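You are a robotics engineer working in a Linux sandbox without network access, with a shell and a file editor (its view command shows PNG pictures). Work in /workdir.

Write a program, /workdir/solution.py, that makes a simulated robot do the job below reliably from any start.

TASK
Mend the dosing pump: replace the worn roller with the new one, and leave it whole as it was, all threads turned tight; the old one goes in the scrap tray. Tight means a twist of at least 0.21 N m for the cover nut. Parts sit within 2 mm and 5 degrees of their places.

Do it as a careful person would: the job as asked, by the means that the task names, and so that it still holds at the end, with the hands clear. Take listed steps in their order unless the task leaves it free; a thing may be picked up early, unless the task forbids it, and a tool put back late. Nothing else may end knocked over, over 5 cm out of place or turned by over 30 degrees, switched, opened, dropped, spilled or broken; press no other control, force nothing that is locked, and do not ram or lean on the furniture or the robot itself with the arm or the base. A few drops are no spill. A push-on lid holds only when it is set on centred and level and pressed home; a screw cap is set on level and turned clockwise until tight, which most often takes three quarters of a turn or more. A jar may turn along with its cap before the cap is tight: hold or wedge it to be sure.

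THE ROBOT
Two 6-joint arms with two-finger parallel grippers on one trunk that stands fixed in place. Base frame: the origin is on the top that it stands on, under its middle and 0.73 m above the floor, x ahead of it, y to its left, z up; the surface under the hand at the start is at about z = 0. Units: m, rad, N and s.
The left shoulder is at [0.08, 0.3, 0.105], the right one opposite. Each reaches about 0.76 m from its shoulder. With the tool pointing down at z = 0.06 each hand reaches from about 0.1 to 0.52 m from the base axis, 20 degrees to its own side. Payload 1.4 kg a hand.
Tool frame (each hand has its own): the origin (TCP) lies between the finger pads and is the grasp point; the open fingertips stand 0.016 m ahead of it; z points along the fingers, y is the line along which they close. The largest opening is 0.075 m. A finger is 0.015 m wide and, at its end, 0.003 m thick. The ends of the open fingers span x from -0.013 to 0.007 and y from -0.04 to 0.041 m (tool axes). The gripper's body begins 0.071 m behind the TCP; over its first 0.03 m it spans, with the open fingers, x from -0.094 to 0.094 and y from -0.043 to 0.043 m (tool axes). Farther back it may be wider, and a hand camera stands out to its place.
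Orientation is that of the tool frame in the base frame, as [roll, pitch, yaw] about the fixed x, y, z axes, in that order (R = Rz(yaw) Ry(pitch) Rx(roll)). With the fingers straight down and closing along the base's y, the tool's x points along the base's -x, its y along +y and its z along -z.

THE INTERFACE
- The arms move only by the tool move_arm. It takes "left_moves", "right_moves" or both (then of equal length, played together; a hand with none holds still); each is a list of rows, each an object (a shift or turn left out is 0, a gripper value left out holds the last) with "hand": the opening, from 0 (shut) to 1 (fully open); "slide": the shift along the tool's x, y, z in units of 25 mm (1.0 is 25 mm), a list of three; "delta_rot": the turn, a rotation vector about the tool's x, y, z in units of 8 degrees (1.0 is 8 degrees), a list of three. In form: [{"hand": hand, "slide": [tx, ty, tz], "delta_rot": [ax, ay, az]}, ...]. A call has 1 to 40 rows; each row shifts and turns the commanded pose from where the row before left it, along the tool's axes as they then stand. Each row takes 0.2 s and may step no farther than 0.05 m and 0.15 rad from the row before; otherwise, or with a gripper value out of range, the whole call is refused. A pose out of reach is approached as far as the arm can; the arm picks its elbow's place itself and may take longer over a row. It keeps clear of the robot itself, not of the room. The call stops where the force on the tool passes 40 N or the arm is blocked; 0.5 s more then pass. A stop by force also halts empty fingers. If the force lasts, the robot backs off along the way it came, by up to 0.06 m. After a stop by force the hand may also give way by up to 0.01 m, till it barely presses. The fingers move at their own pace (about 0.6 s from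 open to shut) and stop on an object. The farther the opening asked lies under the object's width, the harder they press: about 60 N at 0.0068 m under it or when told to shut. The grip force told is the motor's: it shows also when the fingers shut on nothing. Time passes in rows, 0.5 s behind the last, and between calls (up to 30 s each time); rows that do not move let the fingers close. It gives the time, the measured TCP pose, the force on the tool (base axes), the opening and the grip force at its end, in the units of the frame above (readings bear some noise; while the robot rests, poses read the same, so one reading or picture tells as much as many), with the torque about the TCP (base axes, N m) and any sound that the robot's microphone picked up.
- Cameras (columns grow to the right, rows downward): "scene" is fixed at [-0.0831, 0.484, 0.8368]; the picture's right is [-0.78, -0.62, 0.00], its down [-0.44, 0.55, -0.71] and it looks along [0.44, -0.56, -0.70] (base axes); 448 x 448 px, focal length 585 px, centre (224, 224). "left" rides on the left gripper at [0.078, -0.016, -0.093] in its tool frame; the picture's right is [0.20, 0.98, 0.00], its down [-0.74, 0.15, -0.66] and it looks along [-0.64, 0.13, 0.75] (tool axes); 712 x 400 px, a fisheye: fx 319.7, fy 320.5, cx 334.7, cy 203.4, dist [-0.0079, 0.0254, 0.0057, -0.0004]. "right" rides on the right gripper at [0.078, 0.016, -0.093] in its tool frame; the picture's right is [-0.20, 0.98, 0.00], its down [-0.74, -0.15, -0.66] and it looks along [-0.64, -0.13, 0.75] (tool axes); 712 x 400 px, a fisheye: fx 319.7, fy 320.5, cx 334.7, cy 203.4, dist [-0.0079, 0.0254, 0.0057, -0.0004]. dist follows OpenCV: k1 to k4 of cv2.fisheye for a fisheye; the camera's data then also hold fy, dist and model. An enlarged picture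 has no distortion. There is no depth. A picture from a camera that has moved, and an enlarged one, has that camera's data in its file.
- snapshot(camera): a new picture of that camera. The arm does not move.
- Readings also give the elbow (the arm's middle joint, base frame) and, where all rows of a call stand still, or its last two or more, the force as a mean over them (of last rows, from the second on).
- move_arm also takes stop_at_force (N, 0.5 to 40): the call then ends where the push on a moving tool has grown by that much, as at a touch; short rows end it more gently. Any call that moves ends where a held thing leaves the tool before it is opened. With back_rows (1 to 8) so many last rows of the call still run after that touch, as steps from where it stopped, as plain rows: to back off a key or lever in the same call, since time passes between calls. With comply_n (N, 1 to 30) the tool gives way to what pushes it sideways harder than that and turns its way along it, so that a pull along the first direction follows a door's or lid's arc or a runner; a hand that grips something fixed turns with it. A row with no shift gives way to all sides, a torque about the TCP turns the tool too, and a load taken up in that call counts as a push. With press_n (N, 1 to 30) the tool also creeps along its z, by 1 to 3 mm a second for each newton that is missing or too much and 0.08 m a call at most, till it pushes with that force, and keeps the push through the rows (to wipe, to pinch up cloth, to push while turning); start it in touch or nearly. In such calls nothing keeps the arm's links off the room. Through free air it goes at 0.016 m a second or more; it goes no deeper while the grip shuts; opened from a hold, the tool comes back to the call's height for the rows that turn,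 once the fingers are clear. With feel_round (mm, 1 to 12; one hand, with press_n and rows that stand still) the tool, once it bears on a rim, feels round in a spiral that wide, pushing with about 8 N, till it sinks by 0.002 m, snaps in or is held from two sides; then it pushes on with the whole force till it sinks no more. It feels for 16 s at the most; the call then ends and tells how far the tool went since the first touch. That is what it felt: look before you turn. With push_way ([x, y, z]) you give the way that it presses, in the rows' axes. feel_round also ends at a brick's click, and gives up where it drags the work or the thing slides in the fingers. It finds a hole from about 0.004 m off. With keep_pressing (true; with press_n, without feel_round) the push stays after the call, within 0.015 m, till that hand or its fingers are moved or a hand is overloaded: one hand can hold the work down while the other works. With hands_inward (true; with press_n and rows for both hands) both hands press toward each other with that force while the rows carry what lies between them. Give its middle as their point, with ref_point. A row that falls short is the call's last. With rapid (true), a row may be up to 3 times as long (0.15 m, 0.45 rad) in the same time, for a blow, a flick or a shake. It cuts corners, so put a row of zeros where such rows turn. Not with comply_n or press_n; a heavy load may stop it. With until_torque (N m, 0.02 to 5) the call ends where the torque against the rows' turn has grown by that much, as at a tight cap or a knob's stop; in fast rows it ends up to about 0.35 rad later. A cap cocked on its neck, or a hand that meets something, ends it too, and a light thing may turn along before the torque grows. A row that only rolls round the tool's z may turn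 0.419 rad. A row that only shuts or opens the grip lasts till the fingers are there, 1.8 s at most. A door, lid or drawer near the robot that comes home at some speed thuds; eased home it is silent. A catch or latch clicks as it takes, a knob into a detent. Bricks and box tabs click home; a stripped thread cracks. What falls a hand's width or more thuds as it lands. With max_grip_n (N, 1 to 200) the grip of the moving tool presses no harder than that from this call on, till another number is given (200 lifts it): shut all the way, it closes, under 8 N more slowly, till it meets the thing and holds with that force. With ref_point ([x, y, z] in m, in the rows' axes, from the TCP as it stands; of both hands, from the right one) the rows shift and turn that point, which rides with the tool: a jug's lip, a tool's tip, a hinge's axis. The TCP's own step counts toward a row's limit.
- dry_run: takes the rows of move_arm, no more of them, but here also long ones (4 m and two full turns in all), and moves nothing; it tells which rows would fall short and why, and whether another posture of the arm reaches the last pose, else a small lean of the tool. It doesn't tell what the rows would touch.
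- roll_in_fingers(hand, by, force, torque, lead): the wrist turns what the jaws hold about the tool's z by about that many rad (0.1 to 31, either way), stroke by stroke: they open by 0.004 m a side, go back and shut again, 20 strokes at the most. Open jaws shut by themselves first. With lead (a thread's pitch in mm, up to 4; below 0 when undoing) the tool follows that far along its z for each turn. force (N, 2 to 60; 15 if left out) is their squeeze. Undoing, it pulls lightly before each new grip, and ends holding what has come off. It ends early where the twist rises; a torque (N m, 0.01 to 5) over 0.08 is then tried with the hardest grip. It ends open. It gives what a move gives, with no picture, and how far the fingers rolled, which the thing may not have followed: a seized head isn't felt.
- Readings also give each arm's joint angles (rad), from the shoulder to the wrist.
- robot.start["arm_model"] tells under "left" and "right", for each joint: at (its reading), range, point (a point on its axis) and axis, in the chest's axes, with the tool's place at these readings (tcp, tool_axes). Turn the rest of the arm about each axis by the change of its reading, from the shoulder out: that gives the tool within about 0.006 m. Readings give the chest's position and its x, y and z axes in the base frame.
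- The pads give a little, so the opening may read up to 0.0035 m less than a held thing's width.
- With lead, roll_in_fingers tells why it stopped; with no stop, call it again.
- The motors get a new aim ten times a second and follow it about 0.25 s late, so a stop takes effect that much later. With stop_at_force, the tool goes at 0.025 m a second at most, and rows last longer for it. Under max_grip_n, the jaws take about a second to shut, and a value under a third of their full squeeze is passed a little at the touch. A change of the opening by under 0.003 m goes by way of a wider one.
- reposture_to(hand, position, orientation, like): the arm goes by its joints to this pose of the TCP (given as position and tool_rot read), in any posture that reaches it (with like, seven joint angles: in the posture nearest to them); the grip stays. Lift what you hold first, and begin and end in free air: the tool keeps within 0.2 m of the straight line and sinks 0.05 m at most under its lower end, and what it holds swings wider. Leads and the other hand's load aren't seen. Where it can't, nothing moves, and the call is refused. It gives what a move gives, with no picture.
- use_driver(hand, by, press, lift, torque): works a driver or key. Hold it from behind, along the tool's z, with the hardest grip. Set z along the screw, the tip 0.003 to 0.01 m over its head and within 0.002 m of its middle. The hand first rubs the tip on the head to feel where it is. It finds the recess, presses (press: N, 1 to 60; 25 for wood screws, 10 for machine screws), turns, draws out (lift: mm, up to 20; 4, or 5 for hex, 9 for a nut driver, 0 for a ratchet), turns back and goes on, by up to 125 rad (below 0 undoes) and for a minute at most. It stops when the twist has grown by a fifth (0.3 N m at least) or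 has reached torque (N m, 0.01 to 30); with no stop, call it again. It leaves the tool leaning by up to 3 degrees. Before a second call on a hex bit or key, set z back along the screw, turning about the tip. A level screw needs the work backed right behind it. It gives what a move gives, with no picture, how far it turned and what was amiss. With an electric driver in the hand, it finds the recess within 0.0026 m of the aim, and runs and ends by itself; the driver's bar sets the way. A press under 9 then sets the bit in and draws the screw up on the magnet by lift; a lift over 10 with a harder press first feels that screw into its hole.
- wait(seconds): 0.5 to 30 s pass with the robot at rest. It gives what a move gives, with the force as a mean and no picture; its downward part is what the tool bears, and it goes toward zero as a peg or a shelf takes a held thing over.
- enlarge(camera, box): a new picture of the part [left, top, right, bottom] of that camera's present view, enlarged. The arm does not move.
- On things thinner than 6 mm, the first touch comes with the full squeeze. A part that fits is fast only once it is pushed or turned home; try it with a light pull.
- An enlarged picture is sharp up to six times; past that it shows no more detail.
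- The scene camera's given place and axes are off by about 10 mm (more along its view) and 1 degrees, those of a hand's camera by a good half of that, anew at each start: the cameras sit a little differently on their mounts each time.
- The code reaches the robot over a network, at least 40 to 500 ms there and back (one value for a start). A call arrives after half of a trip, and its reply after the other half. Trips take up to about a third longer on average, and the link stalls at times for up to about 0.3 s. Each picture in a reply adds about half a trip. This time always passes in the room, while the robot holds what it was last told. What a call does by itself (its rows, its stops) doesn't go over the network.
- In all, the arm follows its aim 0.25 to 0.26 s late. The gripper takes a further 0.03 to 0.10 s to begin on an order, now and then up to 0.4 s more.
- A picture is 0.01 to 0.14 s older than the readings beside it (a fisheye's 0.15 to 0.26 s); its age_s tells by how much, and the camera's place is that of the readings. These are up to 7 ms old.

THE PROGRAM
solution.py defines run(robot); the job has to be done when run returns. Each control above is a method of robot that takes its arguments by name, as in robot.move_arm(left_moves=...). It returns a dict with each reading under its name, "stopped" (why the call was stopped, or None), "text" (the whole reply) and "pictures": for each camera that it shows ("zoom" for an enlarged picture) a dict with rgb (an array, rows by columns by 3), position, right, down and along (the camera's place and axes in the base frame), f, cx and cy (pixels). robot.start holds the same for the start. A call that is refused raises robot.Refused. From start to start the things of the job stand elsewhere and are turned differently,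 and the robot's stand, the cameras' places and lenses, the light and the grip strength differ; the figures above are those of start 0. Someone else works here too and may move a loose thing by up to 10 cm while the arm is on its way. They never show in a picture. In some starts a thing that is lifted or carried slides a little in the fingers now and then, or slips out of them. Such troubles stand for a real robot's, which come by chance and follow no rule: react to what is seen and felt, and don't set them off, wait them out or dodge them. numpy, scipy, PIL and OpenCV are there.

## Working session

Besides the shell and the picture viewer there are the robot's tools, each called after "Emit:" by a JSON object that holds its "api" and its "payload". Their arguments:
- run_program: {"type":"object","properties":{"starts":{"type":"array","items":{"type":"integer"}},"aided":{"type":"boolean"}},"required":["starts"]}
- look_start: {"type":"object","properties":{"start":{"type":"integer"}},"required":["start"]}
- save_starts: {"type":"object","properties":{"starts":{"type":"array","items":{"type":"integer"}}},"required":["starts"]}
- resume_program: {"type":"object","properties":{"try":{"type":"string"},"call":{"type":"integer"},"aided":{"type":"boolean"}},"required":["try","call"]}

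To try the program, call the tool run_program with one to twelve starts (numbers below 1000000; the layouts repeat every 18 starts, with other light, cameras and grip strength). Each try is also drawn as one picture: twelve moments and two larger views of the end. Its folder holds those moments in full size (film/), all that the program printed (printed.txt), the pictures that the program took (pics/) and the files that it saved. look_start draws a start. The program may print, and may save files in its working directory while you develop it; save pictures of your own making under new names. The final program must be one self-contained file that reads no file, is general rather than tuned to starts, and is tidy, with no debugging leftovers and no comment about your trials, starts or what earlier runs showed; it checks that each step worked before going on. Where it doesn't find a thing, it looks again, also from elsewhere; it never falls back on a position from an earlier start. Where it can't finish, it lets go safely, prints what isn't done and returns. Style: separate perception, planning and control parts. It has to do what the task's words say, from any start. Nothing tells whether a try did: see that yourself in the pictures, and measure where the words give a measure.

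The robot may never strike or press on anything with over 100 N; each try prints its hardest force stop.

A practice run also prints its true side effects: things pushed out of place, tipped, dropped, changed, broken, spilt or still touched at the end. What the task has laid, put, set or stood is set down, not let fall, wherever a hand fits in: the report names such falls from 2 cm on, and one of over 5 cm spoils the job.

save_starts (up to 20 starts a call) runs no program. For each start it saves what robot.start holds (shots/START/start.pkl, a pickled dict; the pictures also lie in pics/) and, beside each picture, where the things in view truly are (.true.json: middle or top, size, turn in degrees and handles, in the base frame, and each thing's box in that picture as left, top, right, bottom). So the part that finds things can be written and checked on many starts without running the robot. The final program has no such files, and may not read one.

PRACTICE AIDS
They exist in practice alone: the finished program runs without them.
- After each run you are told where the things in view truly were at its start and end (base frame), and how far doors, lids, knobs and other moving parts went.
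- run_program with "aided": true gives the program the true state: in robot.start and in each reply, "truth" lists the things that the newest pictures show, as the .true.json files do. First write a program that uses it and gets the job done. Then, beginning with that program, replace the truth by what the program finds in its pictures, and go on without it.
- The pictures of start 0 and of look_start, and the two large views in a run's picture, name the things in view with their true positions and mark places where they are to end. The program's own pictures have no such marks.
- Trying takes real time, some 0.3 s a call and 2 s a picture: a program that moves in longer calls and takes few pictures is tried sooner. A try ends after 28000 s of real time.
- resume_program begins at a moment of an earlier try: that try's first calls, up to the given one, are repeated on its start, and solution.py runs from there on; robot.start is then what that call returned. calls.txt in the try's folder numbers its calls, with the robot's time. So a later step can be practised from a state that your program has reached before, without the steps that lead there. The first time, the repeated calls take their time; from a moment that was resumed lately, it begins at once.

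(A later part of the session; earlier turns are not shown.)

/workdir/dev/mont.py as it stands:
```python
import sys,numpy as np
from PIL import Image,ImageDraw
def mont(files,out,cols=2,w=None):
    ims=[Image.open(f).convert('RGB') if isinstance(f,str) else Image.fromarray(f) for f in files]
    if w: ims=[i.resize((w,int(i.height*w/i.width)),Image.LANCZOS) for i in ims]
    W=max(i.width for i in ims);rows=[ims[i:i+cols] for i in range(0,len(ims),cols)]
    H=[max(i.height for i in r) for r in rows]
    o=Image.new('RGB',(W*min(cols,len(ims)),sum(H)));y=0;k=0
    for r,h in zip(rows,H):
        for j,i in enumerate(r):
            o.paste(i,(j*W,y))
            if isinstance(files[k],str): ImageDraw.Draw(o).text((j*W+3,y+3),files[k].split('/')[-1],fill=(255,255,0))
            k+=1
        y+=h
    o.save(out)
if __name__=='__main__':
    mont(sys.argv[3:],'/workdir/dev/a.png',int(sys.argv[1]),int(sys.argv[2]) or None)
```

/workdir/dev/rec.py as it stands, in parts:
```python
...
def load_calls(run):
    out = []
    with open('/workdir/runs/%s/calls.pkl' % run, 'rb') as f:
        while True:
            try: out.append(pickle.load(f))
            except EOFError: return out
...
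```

```bash
cd /workdir; sed 's/  */ /3g' runs/013_start5/log.txt | awk 'NR<45 || NR>95' | cut -c1-190
```

```text
   0 STEP 0 0.332112789
   2 see_fingers True score 0.99 n 149 moved [ 4.2 -1.3 -7.4] [ 0.1 -0.2 -0.2]
   5 find_pump True score 0.82 n 554 moved [ 0.6 0.6 -0.3] [ 0.7 -0.3 12.6]
   5 see_pump True score 0.82 n 552 moved [ 0. 0. -0.] [0. 0. 0.]
   5 find new roller score 0.76 n 52 moved [-0.2 0.4 -0. ] [-0. 0.1 0. ] at [-85.8 105.2 12. ] yaw 2.4 tilt 0.0 | err [-1.8 -0.8 -0. ] true yaw 88.0 tilt 0
   5 find scrap tray no fit at [-24.4 221.5 14. ] yaw 102.4 tilt 0.0 | err [-0.4 2.5 0. ] true yaw -80.0 tilt 0
   5 STEP 1 4.604151421
   7 see_pump True score 0.79 n 523 moved [-2.4 2.6 0. ] [0.1 0.2 0.2]
   9 see_pump True score 0.75 n 498 moved [-0.5 -0.4 1.3] [-0.2 0. 0.2]
  11 see_pump True score 0.82 n 537 moved [-0.3 0.4 -0.1] [0.1 0.1 0. ]
  13 see_pump True score 0.79 n 514 moved [-0.5 0.4 0.2] [ 0. -0. 0.1]
  13 > search new roller
  13 > search scrap tray
  13 STEP 2 6.150431315
  13 > unscrew
  13  > grip cover nut
  13   > search cover nut
  16   see_pump cover nut True score 0.72 n 434 moved [-1.4 -0.8 -0.3] [-0.3 0.3 0. ]
  16   see_seated cover nut 1.3 score 0.87 n 68 moved [-0.6 0.8 1.3] [-0.2 -0. 0. ]
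  16   see_again cover nut True at [ 0. 0. 117.] yaw -0.0 tilt 0.0 | err [ 0. 0. -0.] true yaw -90.0 tilt 0
  19   settle miss [ 0.5 -0.5 0. ] [-0.2 -0.1 0.1] head -42.5
  21   see_pump cover nut True score 0.73 n 436 moved [-0.8 0.6 0.4] [0. 0.1 0.1]
  21   see_seated cover nut 1.2 score 0.79 n 62 moved [-0.7 1. 1.2] [-0.1 -0.1 0. ]
  21   see_again cover nut True at [ 0. 0. 117.] yaw -0.0 tilt 0.0 | err [ 0. 0. -0.] true yaw -90.0 tilt 0
  23   settle miss [-0.3 -0.5 0.4] [0. 0.1 0. ] head -42.5
  24   shut cover nut F [-0.8, 0.1, 0.7] T [-0.15 0.07 0. ] gap 26.6 pitch 4.9
  25  swing bias 2.5 miss [-0.2 0.1 1.2] head 117.2 -0.3 F [2.0, 2.2, 0.3] T [ 0.13 -0.35 -0.05] gap 26.6
  26  swing bias 9.0 miss [-0.6 -0.1 1.5] head 117.4 -0.1 F [-4.8, -4.7, -9.6] T [ 0.34 -0.5 -0.03] gap 26.6
  27  swing bias 0.0 miss [0.3 0.4 1.1] head 117.4 -0.1 F [7.0, 5.1, 4.8] T [-0.44 0.59 -0.09] gap 26.6
  29  swing bias 0.0 miss [-1.6 -0. -2.4] head -42.5 -0.0 F [3.4, 2.6, 1.7] T [ 0.04 -0.02 0.05] gap 37.6
  34  settle miss [0.4 0.1 1. ] [ 0.1 -0.2 -0. ] head -42.5
  35  shut cover nut F [-1.8, -0.6, 0.2] T [-0.03 0.11 0.02] gap 25.0 pitch 5.2
  36  swing bias 2.5 miss [-0.5 0.5 1.3] head 117.3 -0.3 F [4.7, 2.4, 0.5] T [ 0.05 -0.09 -0.12] gap 24.8
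  37  swing bias 9.0 miss [-0.4 0.4 2. ] head 117.3 -0.3 F [-2.8, -3.7, -8.2] T [ 0.48 -0.39 -0.09] gap 24.8
  38  swing bias 0.0 miss [0.1 1.1 1.9] head 117.5 -0.0 F [4.1, 4.1, 3.3] T [-0.36 0.33 -0.1 ] gap 24.8
  40  swing bias 0.0 miss [-2.1 -0.1 -1.8] head -42.2 0.3 F [2.3, 2.2, 0.1] T [ 0.06 -0.01 0.04] gap 38.0
  44  settle miss [-0.4 -0.6 -0.6] [-0.1 0. 0.1] head -42.5
  45  shut cover nut F [-1.4, 0.5, 1.5] T [-0.24 0.02 0. ] gap 26.6 pitch 4.9
  46  swing bias 2.5 miss [0.1 0.1 0. ] head 117.1 -0.4 F [2.6, 2.5, 1.0] T [ 0.16 -0.48 -0.1 ] gap 26.6
  47  swing bias 9.0 miss [-0.9 -0.2 0.3] head 117.2 -0.3 F [-4.2, -5.0, -11.1] T [ 0.41 -0.54 -0.06] gap 26.6
  48  swing bias 0.0 miss [ 0.3 0.8 -0.1] head 117.3 -0.2 F [5.3, 6.1, 4.9] T [-0.35 0.37 -0.11] gap 26.6
  50  swing bias 0.0 miss [-2.7 1. -2.2] head -42.4 0.1 F [2.7, 1.3, 0.0] T [ 0.07 -0.04 0.02] gap 37.6
  52  settle miss [ 0.1 -0.3 -0.4] [-0.1 0.1 -0. ] head -42.5
  53  shut cover nut F [-1.3, 0.3, 0.7] T [-0.01 -0.11 0.03] gap 25.4 pitch 5.0
 120  swing bias 0.0 miss [ 0.8 -0.5 -1.5] head -42.2 0.3 F [3.5, 2.7, 2.0] T [0.06 0.03 0.02] gap 37.6
 122  settle miss [-0. 0.5 0.1] [-0. -0.1 -0.2] head -42.5
 123  shut cover nut F [-0.2, -1.7, 0.5] T [ 0.17 -0.27 0. ] gap 25.4 pitch 5.1
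 124  swing bias 2.5 miss [-0.5 0.3 0.6] head 117.2 -0.3 F [3.4, 1.5, 0.0] T [ 0.21 -0.36 -0.11] gap 25.0
 125  swing bias 9.0 miss [-0.8 -0.3 0.8] head 117.3 -0.2 F [-4.3, -3.3, -10.2] T [ 0.01 -0.41 -0.04] gap 25.0
 126  swing bias 0.0 miss [0.1 0.4 0.6] head 117.3 -0.2 F [6.9, 6.2, 2.5] T [-0.23 0.2 -0.04] gap 25.0
 128  swing bias 0.0 miss [-0.4 0.5 -0. ] head -42.2 0.2 F [2.3, 1.9, 0.8] T [ 0.05 -0.04 0.05] gap 38.2
 128  settle miss [-0.4 0.5 -0. ] [ 0.1 -0.1 0.2] head -42.5
 129  shut cover nut F [3.1, 2.7, 0.3] T [-0.04 0.07 0.07] gap 26.6 pitch 5.0
 130  swing bias 2.5 miss [-0.1 -0.7 2.8] head 117.6 0.0 F [6.6, 5.8, 2.8] T [-0.05 0.09 0. ] gap 26.6
 131  swing bias 9.0 miss [ 0.1 -0.1 9.4] head 117.6 0.1 F [-2.9, -1.6, -2.3] T [ 0.03 -0.06 -0.05] gap 26.6
 131  > lift
 133   see_load True score 0.79 n 38 moved [ 0.1 -0.5 0.4] [1.2 0.7 0. ] at [ -0.1 -0.5 133. ] yaw 159.8 tilt 1.1 | err [-0.1 -0.5 1. ] true yaw -12.0 tilt 0
 133 > go_over
 135 > set_down
 136  see_load True score 0.73 n 36 moved [-0.7 -0.9 1. ] [-0.9 0.4 -0. ] at [-154.4 10.7 42.2] yaw 101.5 tilt 0.4 | err [-1.4 1.7 3.2] true yaw -70.0 tilt 1
 138  press z 0.0 depth 4.0 -> 3.3 off [-1.2 3. ] F [-1.2, 2.0, 7.5] T [-0.09 -0.11 -0.01] gap 26.6 at [-152.7 10.8 11.3] yaw 101.4 tilt 0.4 | err [-1.7 1.8 3.3] true yaw -70.0 tilt 0
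 138  > release
 142  see_again cover nut True score 0.81 n 63 moved [0.5 0.4 3.4] [ 0.7 -0.4 -0. ] at [-152.6 11.5 11.4] yaw 101.4 tilt 0.0 | err [-1.6 2.5 3.4] true yaw -70.0 tilt 0
 142 STEP 3 8.652935849
 142 > grip cover
 142  > search cover
 145  see_pump cover True score 0.66 n 287 moved [ 0.6 -0.7 0.1] [-0. -0. -0.1]
 145  see_seated cover 0.3 score 0.83 n 183 moved [-0.5 -0.2 0.3] [ 0.1 -0.1 0. ]
 145  see_again cover True at [ 0. 0. 77.] yaw -0.0 tilt 0.0 | err [0. 0. 0.] true yaw -90.0 tilt 0
 149  settle miss [ 0.2 -0.9 0. ] [ 0. 0.1 -0.3] head 37.4
 151  see_pump cover True score 0.68 n 292 moved [-0.5 0.7 0.2] [ 0.1 -0. 0.1]
 151  see_seated cover 0.1 score 0.83 n 174 moved [-0.5 -0.2 0.1] [ 0.2 -0.1 -0. ]
 151  see_again cover True at [ 0. 0. 77.] yaw -0.0 tilt 0.0 | err [0. 0. 0.] true yaw -90.0 tilt 0
 153  settle miss [-0.2 0.3 1.4] [ 0.1 -0.1 0.1] head 37.4
 154  shut cover F [-2.3, -2.5, -0.5] T [ 0.07 -0.1 0. ] gap 26.8 pitch 20.0
 154 > lift
 156  see_load True score 0.78 n 172 moved [-0.2 -0.2 -0.3] [ 0.2 -0.3 0. ] at [ -1.4 -0.9 156.7] yaw 0.3 tilt 0.0 | err [-0.4 0.1 0.7] true yaw -90.0 tilt 0
 156 > go_over
 158 > set_down
 159  see_load True score 0.77 n 170 moved [-0.1 -0. 0. ] [-0. 0. -0.] at [ -15.9 -190.6 61. ] yaw -29.9 tilt 1.1 | err [-0.9 -1.6 0. ] true yaw -120.0 tilt 1
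 161  press z 0.0 depth 4.0 -> -0.3 off [ 3.4 -1.4] F [1.7, -0.1, 4.9] T [-0.19 0.11 0.02] gap 26.8 at [ -9.7 -187.4 31.7] yaw -29.6 tilt 0.3 | err [-0.7 -1.4 -0.3] true yaw -120.0 tilt 0
 161  > release
 165  see_again cover True score 0.86 n 204 moved [-0.2 -0.4 -0.2] [-0.5 -0. -0. ] at [ -10.1 -188.2 31.8] yaw -29.7 tilt 0.0 | err [-1.1 -2.2 -0.2] true yaw -120.0 tilt 0
 165 STEP 4 10.312425194
 167 see_pump True score 0.85 n 385 moved [-0.2 0.5 0.1] [0.1 0. 0. ]
 167 see_rotor 60.1 score 0.84 n 248 moved [-0. -0. -0.] [-0. 0. 0.1] at [ 0. 0. 81.9] yaw 60.1 tilt 0.0 | err [ 0. 0. -0.1] true yaw -90.0 tilt 0
 167 > grip rotor disc
 167  > search rotor disc
 170  see_pump rotor disc True score 0.61 n 327 moved [ 0.7 -1.1 -0.1] [ 0. 0. -0.1]
 170  see_seated rotor disc -0.2 score 0.92 n 170 moved [ 0.1 -0. -0.2] [-0.1 0.2 0.1]
 170  see_again rotor disc True at [ 0. 0. 81.9] yaw 60.1 tilt 0.0 | err [ 0. 0. -0.1] true yaw -90.0 tilt 0
 175  settle miss [1.6 1.2 2.7] [ 0.4 -0.2 -0.1] head 57.7
 177  see_pump rotor disc True score 0.61 n 321 moved [-0.1 0.9 0.5] [ 0.1 -0.1 0.1]
 177  see_seated rotor disc -0.2 score 0.86 n 136 moved [-0. -0. -0.2] [-0.1 0.1 0.1]
 177  see_again rotor disc True at [ 0. 0. 81.9] yaw 60.1 tilt 0.0 | err [ 0. 0. -0.1] true yaw -90.0 tilt 0
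 179  settle miss [-0.1 0.1 -1.5] [-0.1 0.1 0.1] head 57.7
 180  shut rotor disc F [3.1, 1.4, 0.7] T [ 0. 0.02 -0.05] gap 18.2 pitch 14.9
 180 > lift
 182  see_load True score 0.88 n 135 moved [-0.1 -0.1 -0.1] [-0.1 0.3 0.2] at [ -0.5 0.1 136.6] yaw 60.4 tilt 0.2 | err [-0.5 -0.9 -0.4] true yaw -90.0 tilt 1
 182 > go_over
 184 > set_down
 185  see_load True score 0.94 n 144 moved [-0.1 0. 0.1] [-0.2 0. -0.2] at [ 21.2 -317.9 39.9] yaw -14.6 tilt 0.6 | err [-1.8 -1.9 -1.1] true yaw -165.0 tilt 1
 187  press z 0.0 depth 4.0 -> -0.4 off [ 1. -2.5] F [0.6, -1.4, 7.6] T [-0.05 0.17 0.05] gap 18.0 at [ 23.5 -317.4 8.5] yaw -14.6 tilt 0.2 | err [-1.5 -2.4 -0.5] true yaw -165.0 tilt 1
 187  > release
 191  see_again rotor disc True score 0.89 n 175 moved [ 0.2 -0. -0.2] [-0.3 0.3 0.1] at [ 23.6 -317.7 8.7] yaw -14.5 tilt 0.0 | err [-1.4 -2.7 -0.3] true yaw -165.0 tilt 0
 191 STEP 5 12.995533921
 193 see_pump True score 0.74 n 430 moved [0. 0.1 0.2] [ 0. -0. 0.]
 193 see_rollers True no fit at [-20. -0. 61.] yaw -0.0 tilt 0.0 | err [ 0. -0. 0.] true yaw -90.0 tilt 0
 193 > grip worn roller
 193  > search worn roller
 196  see_pump worn roller True score 0.82 n 398 moved [-0.1 0.8 0. ] [0.1 0. 0.1]
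 196  see_seated worn roller -0.2 score 0.95 n 52 moved [-0.2 0. -0.2] [-0.1 -0.1 0. ]
 196  see_again worn roller True at [-20. -0. 61.] yaw -0.0 tilt 0.0 | err [ 0. -0. 0.] true yaw -90.0 tilt 0
 201  settle miss [2.4 1.2 2.1] [ 0.3 -0.2 -0.2] head 9.6
 203  see_pump worn roller True score 0.83 n 303 moved [-0.3 1.1 0.2] [0.1 0. 0.1]
 203  see_seated worn roller 0.0 score 0.78 n 43 moved [0. 0.1 0. ] [-0.1 0.1 0. ]
 203  see_again worn roller True at [-20. -0. 61.] yaw -0.0 tilt 0.0 | err [ 0. -0. 0.] true yaw -90.0 tilt 0
 206  settle miss [-0.5 0.2 0.4] [-0. 0.2 0.1] head 9.6
 207  shut worn roller F [0.3, -0.5, 0.6] T [ 0.12 0.01 -0.05] gap 14.4 pitch 19.9
 207 > lift
 209  see_load True score 0.83 n 34 moved [ 1.2 -0.1 -1.4] [-0.4 1.5 -0. ] at [-19.3 -0.1 97.1] yaw -0.4 tilt 1.6 | err [ 1.7 -0.1 -0.9] true yaw -91.0 tilt 0
 209 > search scrap tray
 209 > go_over
 212 find scrap tray no fit at [-22.4 221.6 14. ] yaw 102.4 tilt 0.0 | err [1.6 2.6 0. ] true yaw -80.0 tilt 0
 212 > go_over
 214 > set_down
 215  see_load True score 0.76 n 31 moved [ 0.2 0.1 -0.2] [-0.4 -0.1 -0. ] at [-27.4 219.9 43. ] yaw 48.6 tilt 1.4 | err [ 0.6 2.9 -0. ] true yaw -42.0 tilt 1
 217  press z 4.0 depth 4.0 -> 0.4 off [ 0. -0.7] F [3.4, 5.8, 2.2] T [-0.12 0.02 -0.04] gap 14.4 at [-22.4 220.9 16.4] yaw 48.4 tilt 0.0 | err [0.6 3.9 0.4] true yaw -42.0 tilt 1
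 217  > release
 221  see_again worn roller True score 0.82 n 56 moved [-1.2 -1.9 1.2] [ 0.3 -0. -0. ] at [-23.7 218.7 17.2] yaw 48.4 tilt 0.0 | err [-0.7 0.7 1.2] true yaw -42.0 tilt 0
 221 STEP 6 16.079495048
 221 > grip new roller
 221  > search new roller
 224  see_again new roller True score 0.82 n 56 moved [1.5 3.4 1.5] [ 0.4 -0.2 0. ] at [-84.4 108.7 13.5] yaw 2.4 tilt 0.0 | err [-0.4 2.7 1.5] true yaw 88.0 tilt 0
 228  settle miss [ 0. -0.1 0.1] [-0. 0. -0.1] head 57.6
 230  see_again new roller False score 0.81 n 55 moved [-0.3 0.5 -1.3] [-0.1 0. 0. ] unknown true [-84. 106. 12.] tilt 0
 231  ! the new roller is not where it was
 231 SETBACK the new roller is not where it was
 231 STEP 6 16.763000919
 231 > grip new roller
 231  > search new roller
 234   see_pump True score 0.84 n 315 moved [-0.5 2.1 0. ] [0.2 0. 0.1]
 234   find new roller score 0.45 n 30 moved [-1.5 1.3 -0. ] [-0. -0. 0.] unknown true [-84. 106. 12.] tilt 0
 237   see_pump True score 0.83 n 508 moved [1.3 1.4 1.7] [ 0.3 -0.2 0. ]
 237   find new roller no fit unknown true [-84. 106. 12.] tilt 0
 240   see_pump True score 0.89 n 242 moved [1.3 0.7 0.6] [ 0.1 -0.1 -0. ]
 240   find new roller no fit unknown true [-84. 106. 12.] tilt 0
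 243   see_pump True score 0.85 n 551 moved [ 2.1 -0.7 1.2] [ 0.1 -0.2 -0.2]
 243   find new roller no fit unknown true [-84. 106. 12.] tilt 0
 246   see_pump True score 0.82 n 492 moved [ 0.3 -0.4 -0.1] [ 0. 0. -0.1]
 246   find new roller no fit unknown true [-84. 106. 12.] tilt 0
 250   see_pump False score 0.98 n 54 moved [-1.7 -0.9 -2.1] [-0.1 0.4 -0.1]
 250   find new roller score 0.19 n 13 moved [-0.2 0.9 -0.2] [-0. 0. 0.] unknown true [-84. 106. 12.] tilt 0
 253   see_pump True score 0.85 n 552 moved [-0.2 1. -0.1] [0.1 0. 0.1]
 253   find new roller score 0.24 n 16 moved [-0.4 -0.2 0. ] [-0. -0. -0.] unknown true [-84. 106. 12.] tilt 0
 256   see_pump False score 1.00 n 22 moved [1. 2.1 1.6] [ 0.3 -0.2 0. ]
 256   find new roller no fit unknown true [-84. 106. 12.] tilt 0
 256   ! the new roller was not found
 256  ! the new roller was not found
 256 SETBACK the new roller was not found
 256 STEP 6 22.917762713
 256 > grip new roller
 256  > search new roller
 259   see_pump True score 0.88 n 247 moved [-0.9 1.1 -0.4] [0.1 0.1 0.1]
 259   find new roller score 0.69 n 47 moved [ 0.8 -0.3 0. ] [ 0. -0.1 -0. ] at [-84.8 106.5 12. ] yaw 2.4 tilt 0.0 | err [-0.8 0.5 0. ] true yaw 88.0 tilt 0
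 262  see_again new roller True score 0.82 n 56 moved [1.2 0.9 0.6] [ 0.3 -0.1 -0. ] at [-83.7 107.5 12.6] yaw 2.4 tilt 0.0 | err [0.3 1.5 0.6] true yaw 88.0 tilt 0
 267  settle miss [1.5 2. 0.7] [ 0.5 -0.2 -0.3] head 57.7
 269  see_again new roller False score 0.82 n 56 moved [-1.1 1.3 -0.4] [-0. -0. 0.] unknown true [-84. 106. 12.] tilt 0
 270  ! the new roller is not where it was
 270 SETBACK the new roller is not where it was
```

```bash
cd /workdir; ls runs/013_start5/ov | tr '\n' ' '; python3 dev/mont.py 4 430 runs/013_start5/ov/{021_seated,133_load,156_load,182_load,203_seated,209_load,224_again,230_again}.jpg
```

```text
005_find.jpg 005_findpump.jpg 016_seated.jpg 021_seated.jpg 133_load.jpg 136_load.jpg 142_again.jpg 145_seated.jpg 151_seated.jpg 156_load.jpg 159_load.jpg 165_again.jpg 167_rotor.jpg 170_seated.jpg 177_seated.jpg 182_load.jpg 185_load.jpg 191_again.jpg 193_rollers.jpg 196_seated.jpg 203_seated.jpg 209_load.jpg 212_find.jpg 215_load.jpg 221_again.jpg 224_again.jpg 230_again.jpg 250_pump.jpg 256_pump.jpg 259_find.jpg 262_again.jpg 269_again.jpg 
```

View /workdir/dev/a.png

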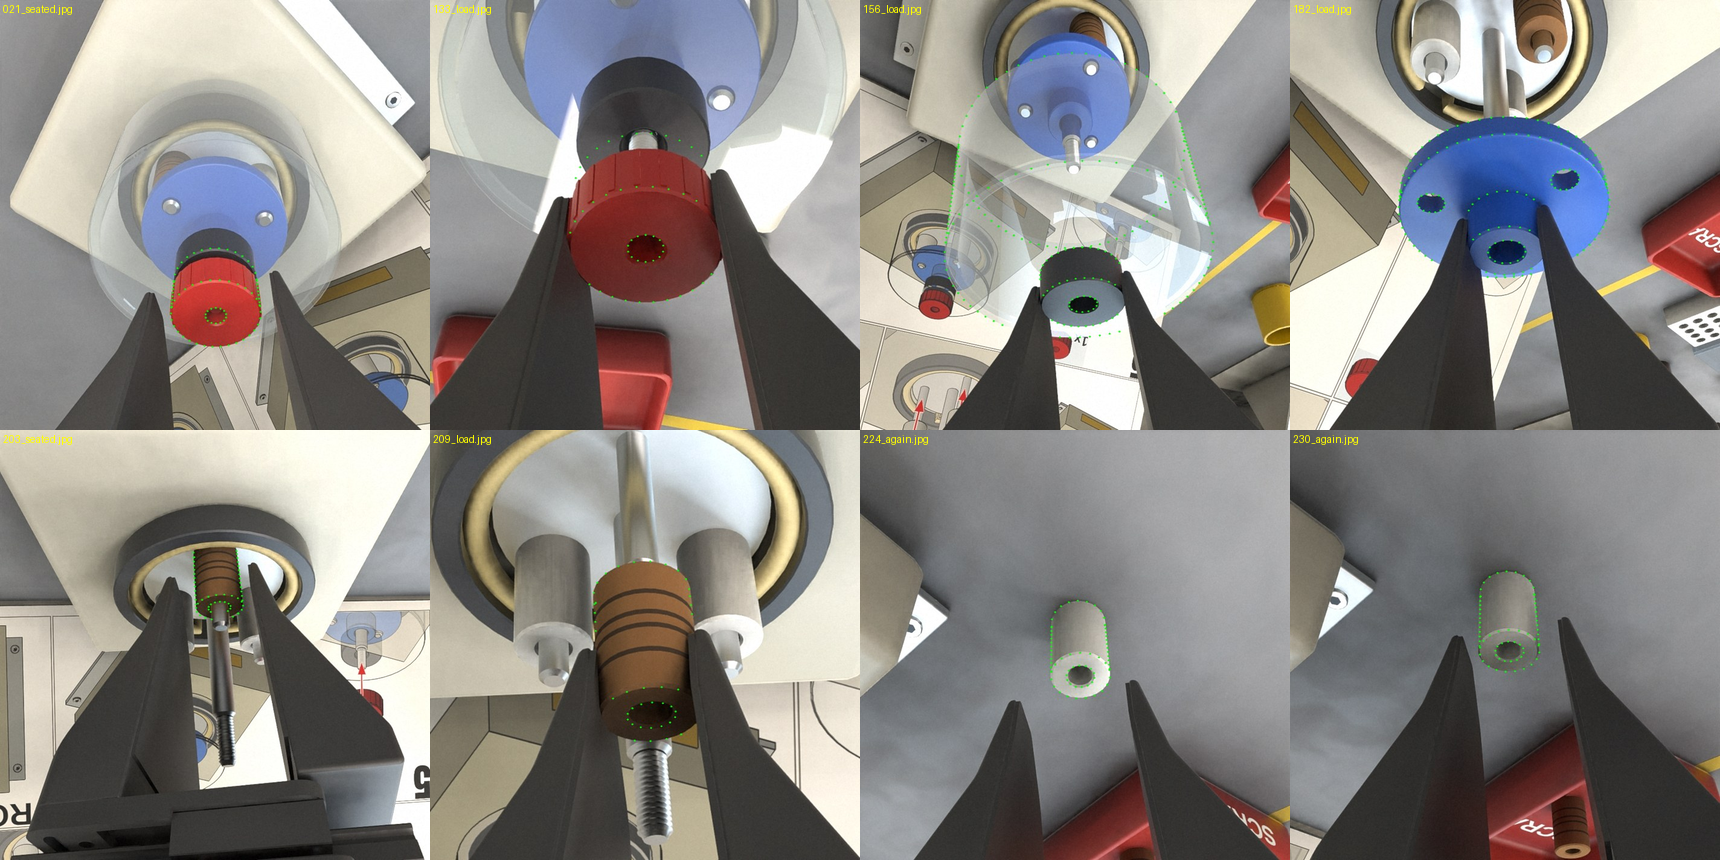

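```bash
cd /workdir; ls runs/010_start9/ov | tr '\n' ' ' | cut -c1-900; python3 - <<'E'
import sys; sys.path.insert(0,'dev'); from mont import mont
from PIL import Image
import numpy as np
r='runs/013_start5/pics/'
import glob
print(sorted(glob.glob(r+'1[34]*png')))
ims=[]
for n,b in (('136',(200,170,520,490)),('142',(240,240,480,480)),('021',(250,380,470,600)),('007',(270,250,470,450))):
    ims.append(np.array(Image.open(r+n+'_zoom.png').convert('RGB').crop(b)))
mont(ims,'dev/a.png',4,450)
E
```

```text
001_fingers.jpg 002_cal.jpg 003_cal.jpg 004_cal.jpg 005_cal.jpg 006_pre.jpg 007_at.jpg 008_gripped.jpg 009_t.jpg 010_t.jpg 011_t.jpg 012_t.jpg 013_t.jpg 014_t.jpg 015_t.jpg 016_t.jpg 017_t.jpg 018_t.jpg 019_t.jpg 020_t.jpg 021_t.jpg 022_t.jpg 023_t.jpg 024_t.jpg 025_t.jpg 026_t.jpg 027_t.jpg 028_t.jpg 029_t.jpg 030_t.jpg 031_t.jpg 032_t.jpg 033_t.jpg 034_t.jpg 035_t.jpg 036_t.jpg 037_t.jpg 038_t.jpg 039_t.jpg 040_t.jpg 041_t.jpg 042_t.jpg 043_t.jpg 044_t.jpg 045_t.jpg 046_t.jpg 047_t.jpg 048_t.jpg 049_t.jpg 050_t.jpg 051_t.jpg 052_t.jpg 053_t.jpg 054_t.jpg 055_t.jpg 056_t.jpg 057_t.jpg 058_t.jpg 059_t.jpg 060_t.jpg 061_off.jpg 062_nut_held.jpg 063_nut_above.jpg 064_nut_parked.jpg 065_cover_pre.jpg 066_cover_at.jpg 067_cover_grip.jpg 068_cover_lifted.jpg 069_cover_above.jpg 070_cover_parked.jpg 071_discwide.jpg 072_disc.jpg 073_discwide.jpg 074_disc.jpg 075_discwide.jpg 076_disc.jpg 077_d
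[]Traceback (most recent call last):
  File "<stdin>", line 9, in <module>
    fp = builtins.open(filename, "rb")
FileNotFoundError: [Errno 2] No such file or directory: 'runs/013_start5/pics/136_zoom.png'
```

View /workdir/dev/a.png

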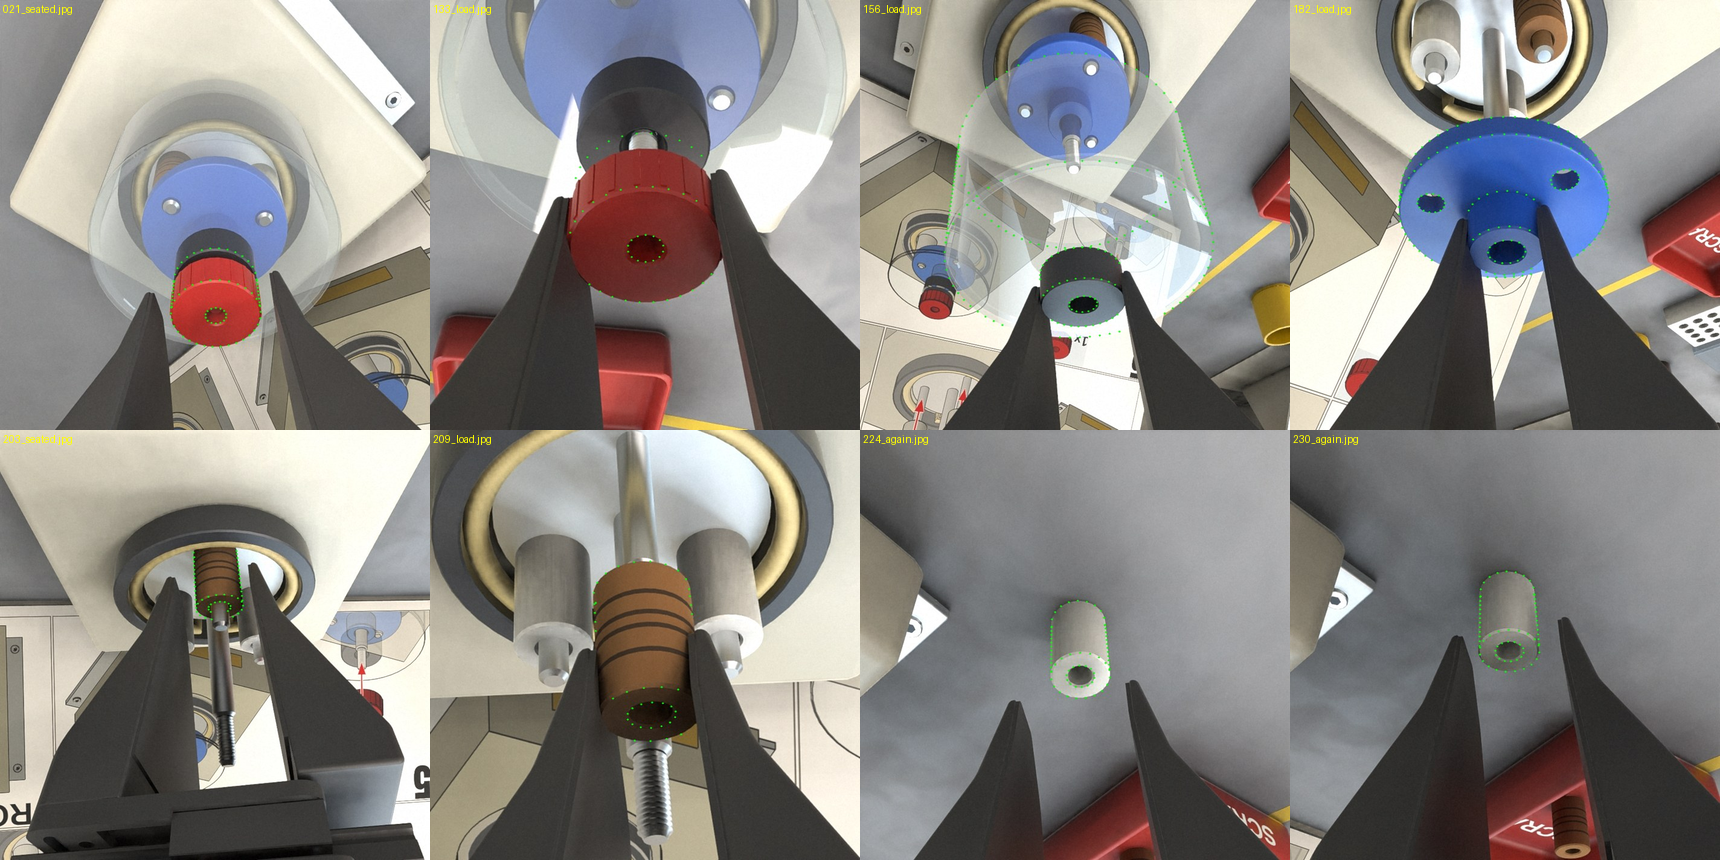

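```bash
cd /workdir; cat > dev/pic.py <<'E'
"""pic.py RUN cols width n[:l,t,r,b] ... -> dev/a.png"""
import sys; sys.path.insert(0,'/workdir/dev'); from mont import mont; from rec import load_calls; import cv2
C=load_calls(sys.argv[1]); ims=[]
for a in sys.argv[4:]:
    n,*b=a.split(':'); im=cv2.imdecode(C[int(n)][2]['pictures']['zoom']['rgb'],-1)
    if b: l,t,r,bb=map(int,b[0].split(',')); im=im[t:bb,l:r]
    ims.append(im)
mont(ims,'/workdir/dev/a.png',int(sys.argv[2]),int(sys.argv[3]))
E
python3 dev/pic.py 013_start5 4 400 136:200,190,520,510 142:240,240,480,480 21:250,380,470,600 7:270,250,470,450
```

```text
(no output)
```

View /workdir/dev/a.png

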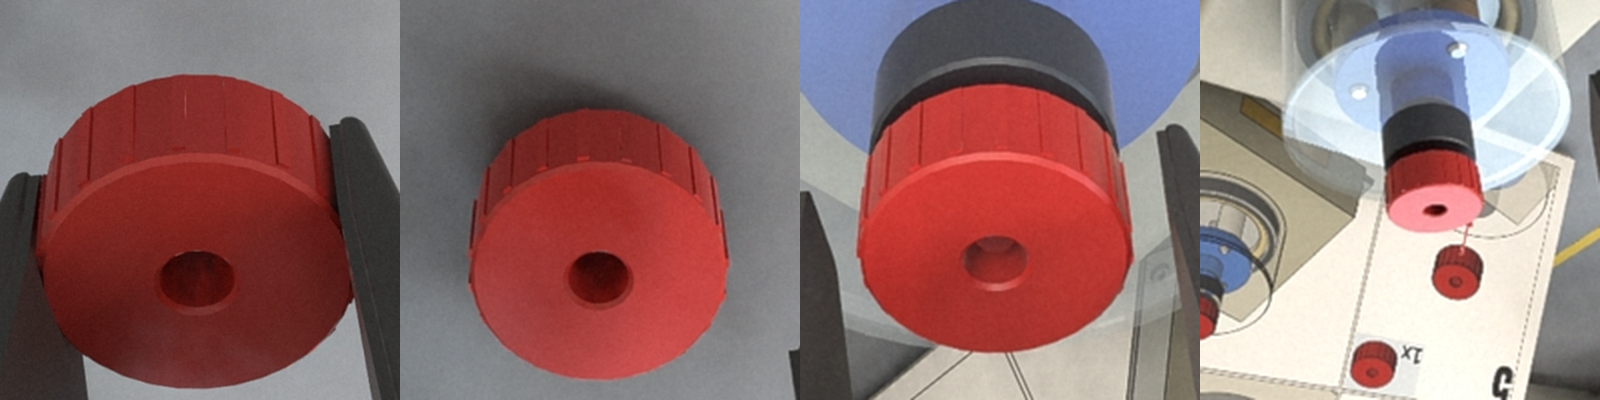

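```bash
cd /workdir/dev; ls; wc -l src/*; cat build.py; cat src/10_geom.py src/20_chain.py
```

```text
004_start4.png
004_start9.png
a.png
ba1.pkl
ba1.py
ba2.pkl
ba2.py
ba3.py
build.py
devtools.py
edge0.py
exp1.py
exp2.py
exp3.py
exp4.py
exp5.py
exp6.py
fing.py
fing2.py
fing3.py
fr.py
kerr.py
kerr2.py
kin.py
lib.py
lib0.py
mont.py
old
ov.py
ov0.png
ov1.png
pic.py
rec.py
replay.py
src
sub.py
t1.py
t2.py
t3.py
t4.py
trace.py
   83 src/10_geom.py
   45 src/20_chain.py
  152 src/30_shapes.py
  179 src/35_models.py
  182 src/40_vision.py
  108 src/45_calib.py
  232 src/50_detect.py
  215 src/60_plan.py
  131 src/70_arm.py
  228 src/80_skills.py
   87 src/90_job.py
 1642 total
import sys,glob
parts=sorted(glob.glob('/workdir/dev/src/*.py'))
extra=sys.argv[1:]
src=''.join(open(p).read() for p in parts)
for e in extra: src+='\n'+open(e).read()
open('/workdir/solution.py','w').write(src)
compile(src,'s','exec')
from dataclasses import dataclass, replace
from itertools import product

import cv2
import numpy as np
from scipy import ndimage
from scipy.spatial import ConvexHull
from scipy.spatial.transform import Rotation

# ======================================================================================
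# Geometry
# ======================================================================================

X, Y, Z = np.eye(3)


def unit(v):
    v = np.asarray(v, float)
    return v / np.maximum(np.linalg.norm(v, axis=-1, keepdims=True), 1e-12)


def rot(vector):
    return Rotation.from_rotvec(vector).as_matrix()


def rotvec(matrix):
    return Rotation.from_matrix(matrix[:3, :3]).as_rotvec()


def frame(position=(0, 0, 0), axes=None):
    pose = np.eye(4)
    pose[:3, 3] = position
    if axes is not None:
        pose[:3, :3] = axes
    return pose


def inv(pose):
    return frame(-pose[:3, :3].T @ pose[:3, 3], pose[:3, :3].T)


def apply(pose, points):
    return np.asarray(points) @ pose[:3, :3].T + pose[:3, 3]


def nudged(pose, step):
    """The pose shifted and turned about its own origin, along the axes of its parent frame."""
    return frame(pose[:3, 3] + step[:3], rot(step[3:]) @ pose[:3, :3])


def difference(pose, other):
    """The step that nudges `other` into `pose`."""
    return np.r_[pose[:3, 3] - other[:3, 3], rotvec(pose[:3, :3] @ other[:3, :3].T)]


def wrap(angle, period=2 * np.pi):
    return (angle + period / 2) % period - period / 2


def raised(pose, height):
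    return frame(pose[:3, 3] + height * Z, pose[:3, :3])


def level(position, yaw=0.0):
    return frame(position, rot(Z * yaw))


def yaw_of(pose):
    """The turn about the vertical, read from the y axis, so that it also gives a pitched hand's heading."""
    return np.arctan2(-pose[0, 1], pose[1, 1])


def tilt_of(pose):
    return np.arccos(np.clip(pose[2, 2], -1, 1))


def circle(radius, count):
    angles = np.linspace(0, 2 * np.pi, count, endpoint=False)
    return radius * np.c_[np.cos(angles), np.sin(angles), 0 * angles]


def apart(pose, other):
    return np.linalg.norm(pose[:2, 3] - other[:2, 3])


class Chain:
    """Kinematics of one arm, from the model that the robot gives at the start."""

    USED = [0, 1, 3, 4, 5, 6]

    def __init__(self, start, side):
        model = start["arm_model"][side]
        chest = frame(start["chest position"], np.array(start["chest axes"]).T)
        self.home = np.array(model["at"])[self.USED]
        self.low, self.high = np.array(model["range"])[self.USED].T
        self.points = apply(chest, np.array(model["point"])[self.USED])
        self.axes = unit(np.array(model["axis"])[self.USED] @ chest[:3, :3].T)
        self.tip = chest @ frame(model["tcp"], Rotation.from_matrix(np.array(model["tool_axes"]).T).as_matrix())

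    def links(self, q):
        """A point on each joint's axis, the axes, and the tool's pose."""
        turns = rot(self.axes * (q - self.home)[:, None])
        pose, points, axes = np.eye(4), [], []
        for turn, point, axis in zip(turns, self.points, self.axes):
            points.append(apply(pose, point))
            axes.append(pose[:3, :3] @ axis)
            pose = pose @ frame(point - turn @ point, turn)
        return np.array(points), np.array(axes), pose @ self.tip

    def tool(self, q):
        return self.links(q)[2]

    def jacobian(self, q):
        points, axes, tool = self.links(q)
        return np.vstack([np.cross(axes, tool[:3, 3] - points).T, axes.T]), tool

    def solve(self, pose, seed, margin=0.0):
        """Joint angles near `seed` that give the pose, or None."""
        q = np.array(seed, float)
        for _ in range(30):
            jacobian, tool = self.jacobian(q)
            error = difference(pose, tool)
            if np.abs(error).max() < 1e-5:
                inside = (q > self.low + margin).all() and (q < self.high - margin).all()
                return q if inside else None
            step = np.linalg.solve(jacobian.T @ jacobian + 1e-6 * np.eye(6), jacobian.T @ error)
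            q = np.clip(q + step * min(1.0, 0.5 / np.abs(step).max()), self.low - 0.2, self.high + 0.2)
        return None
```

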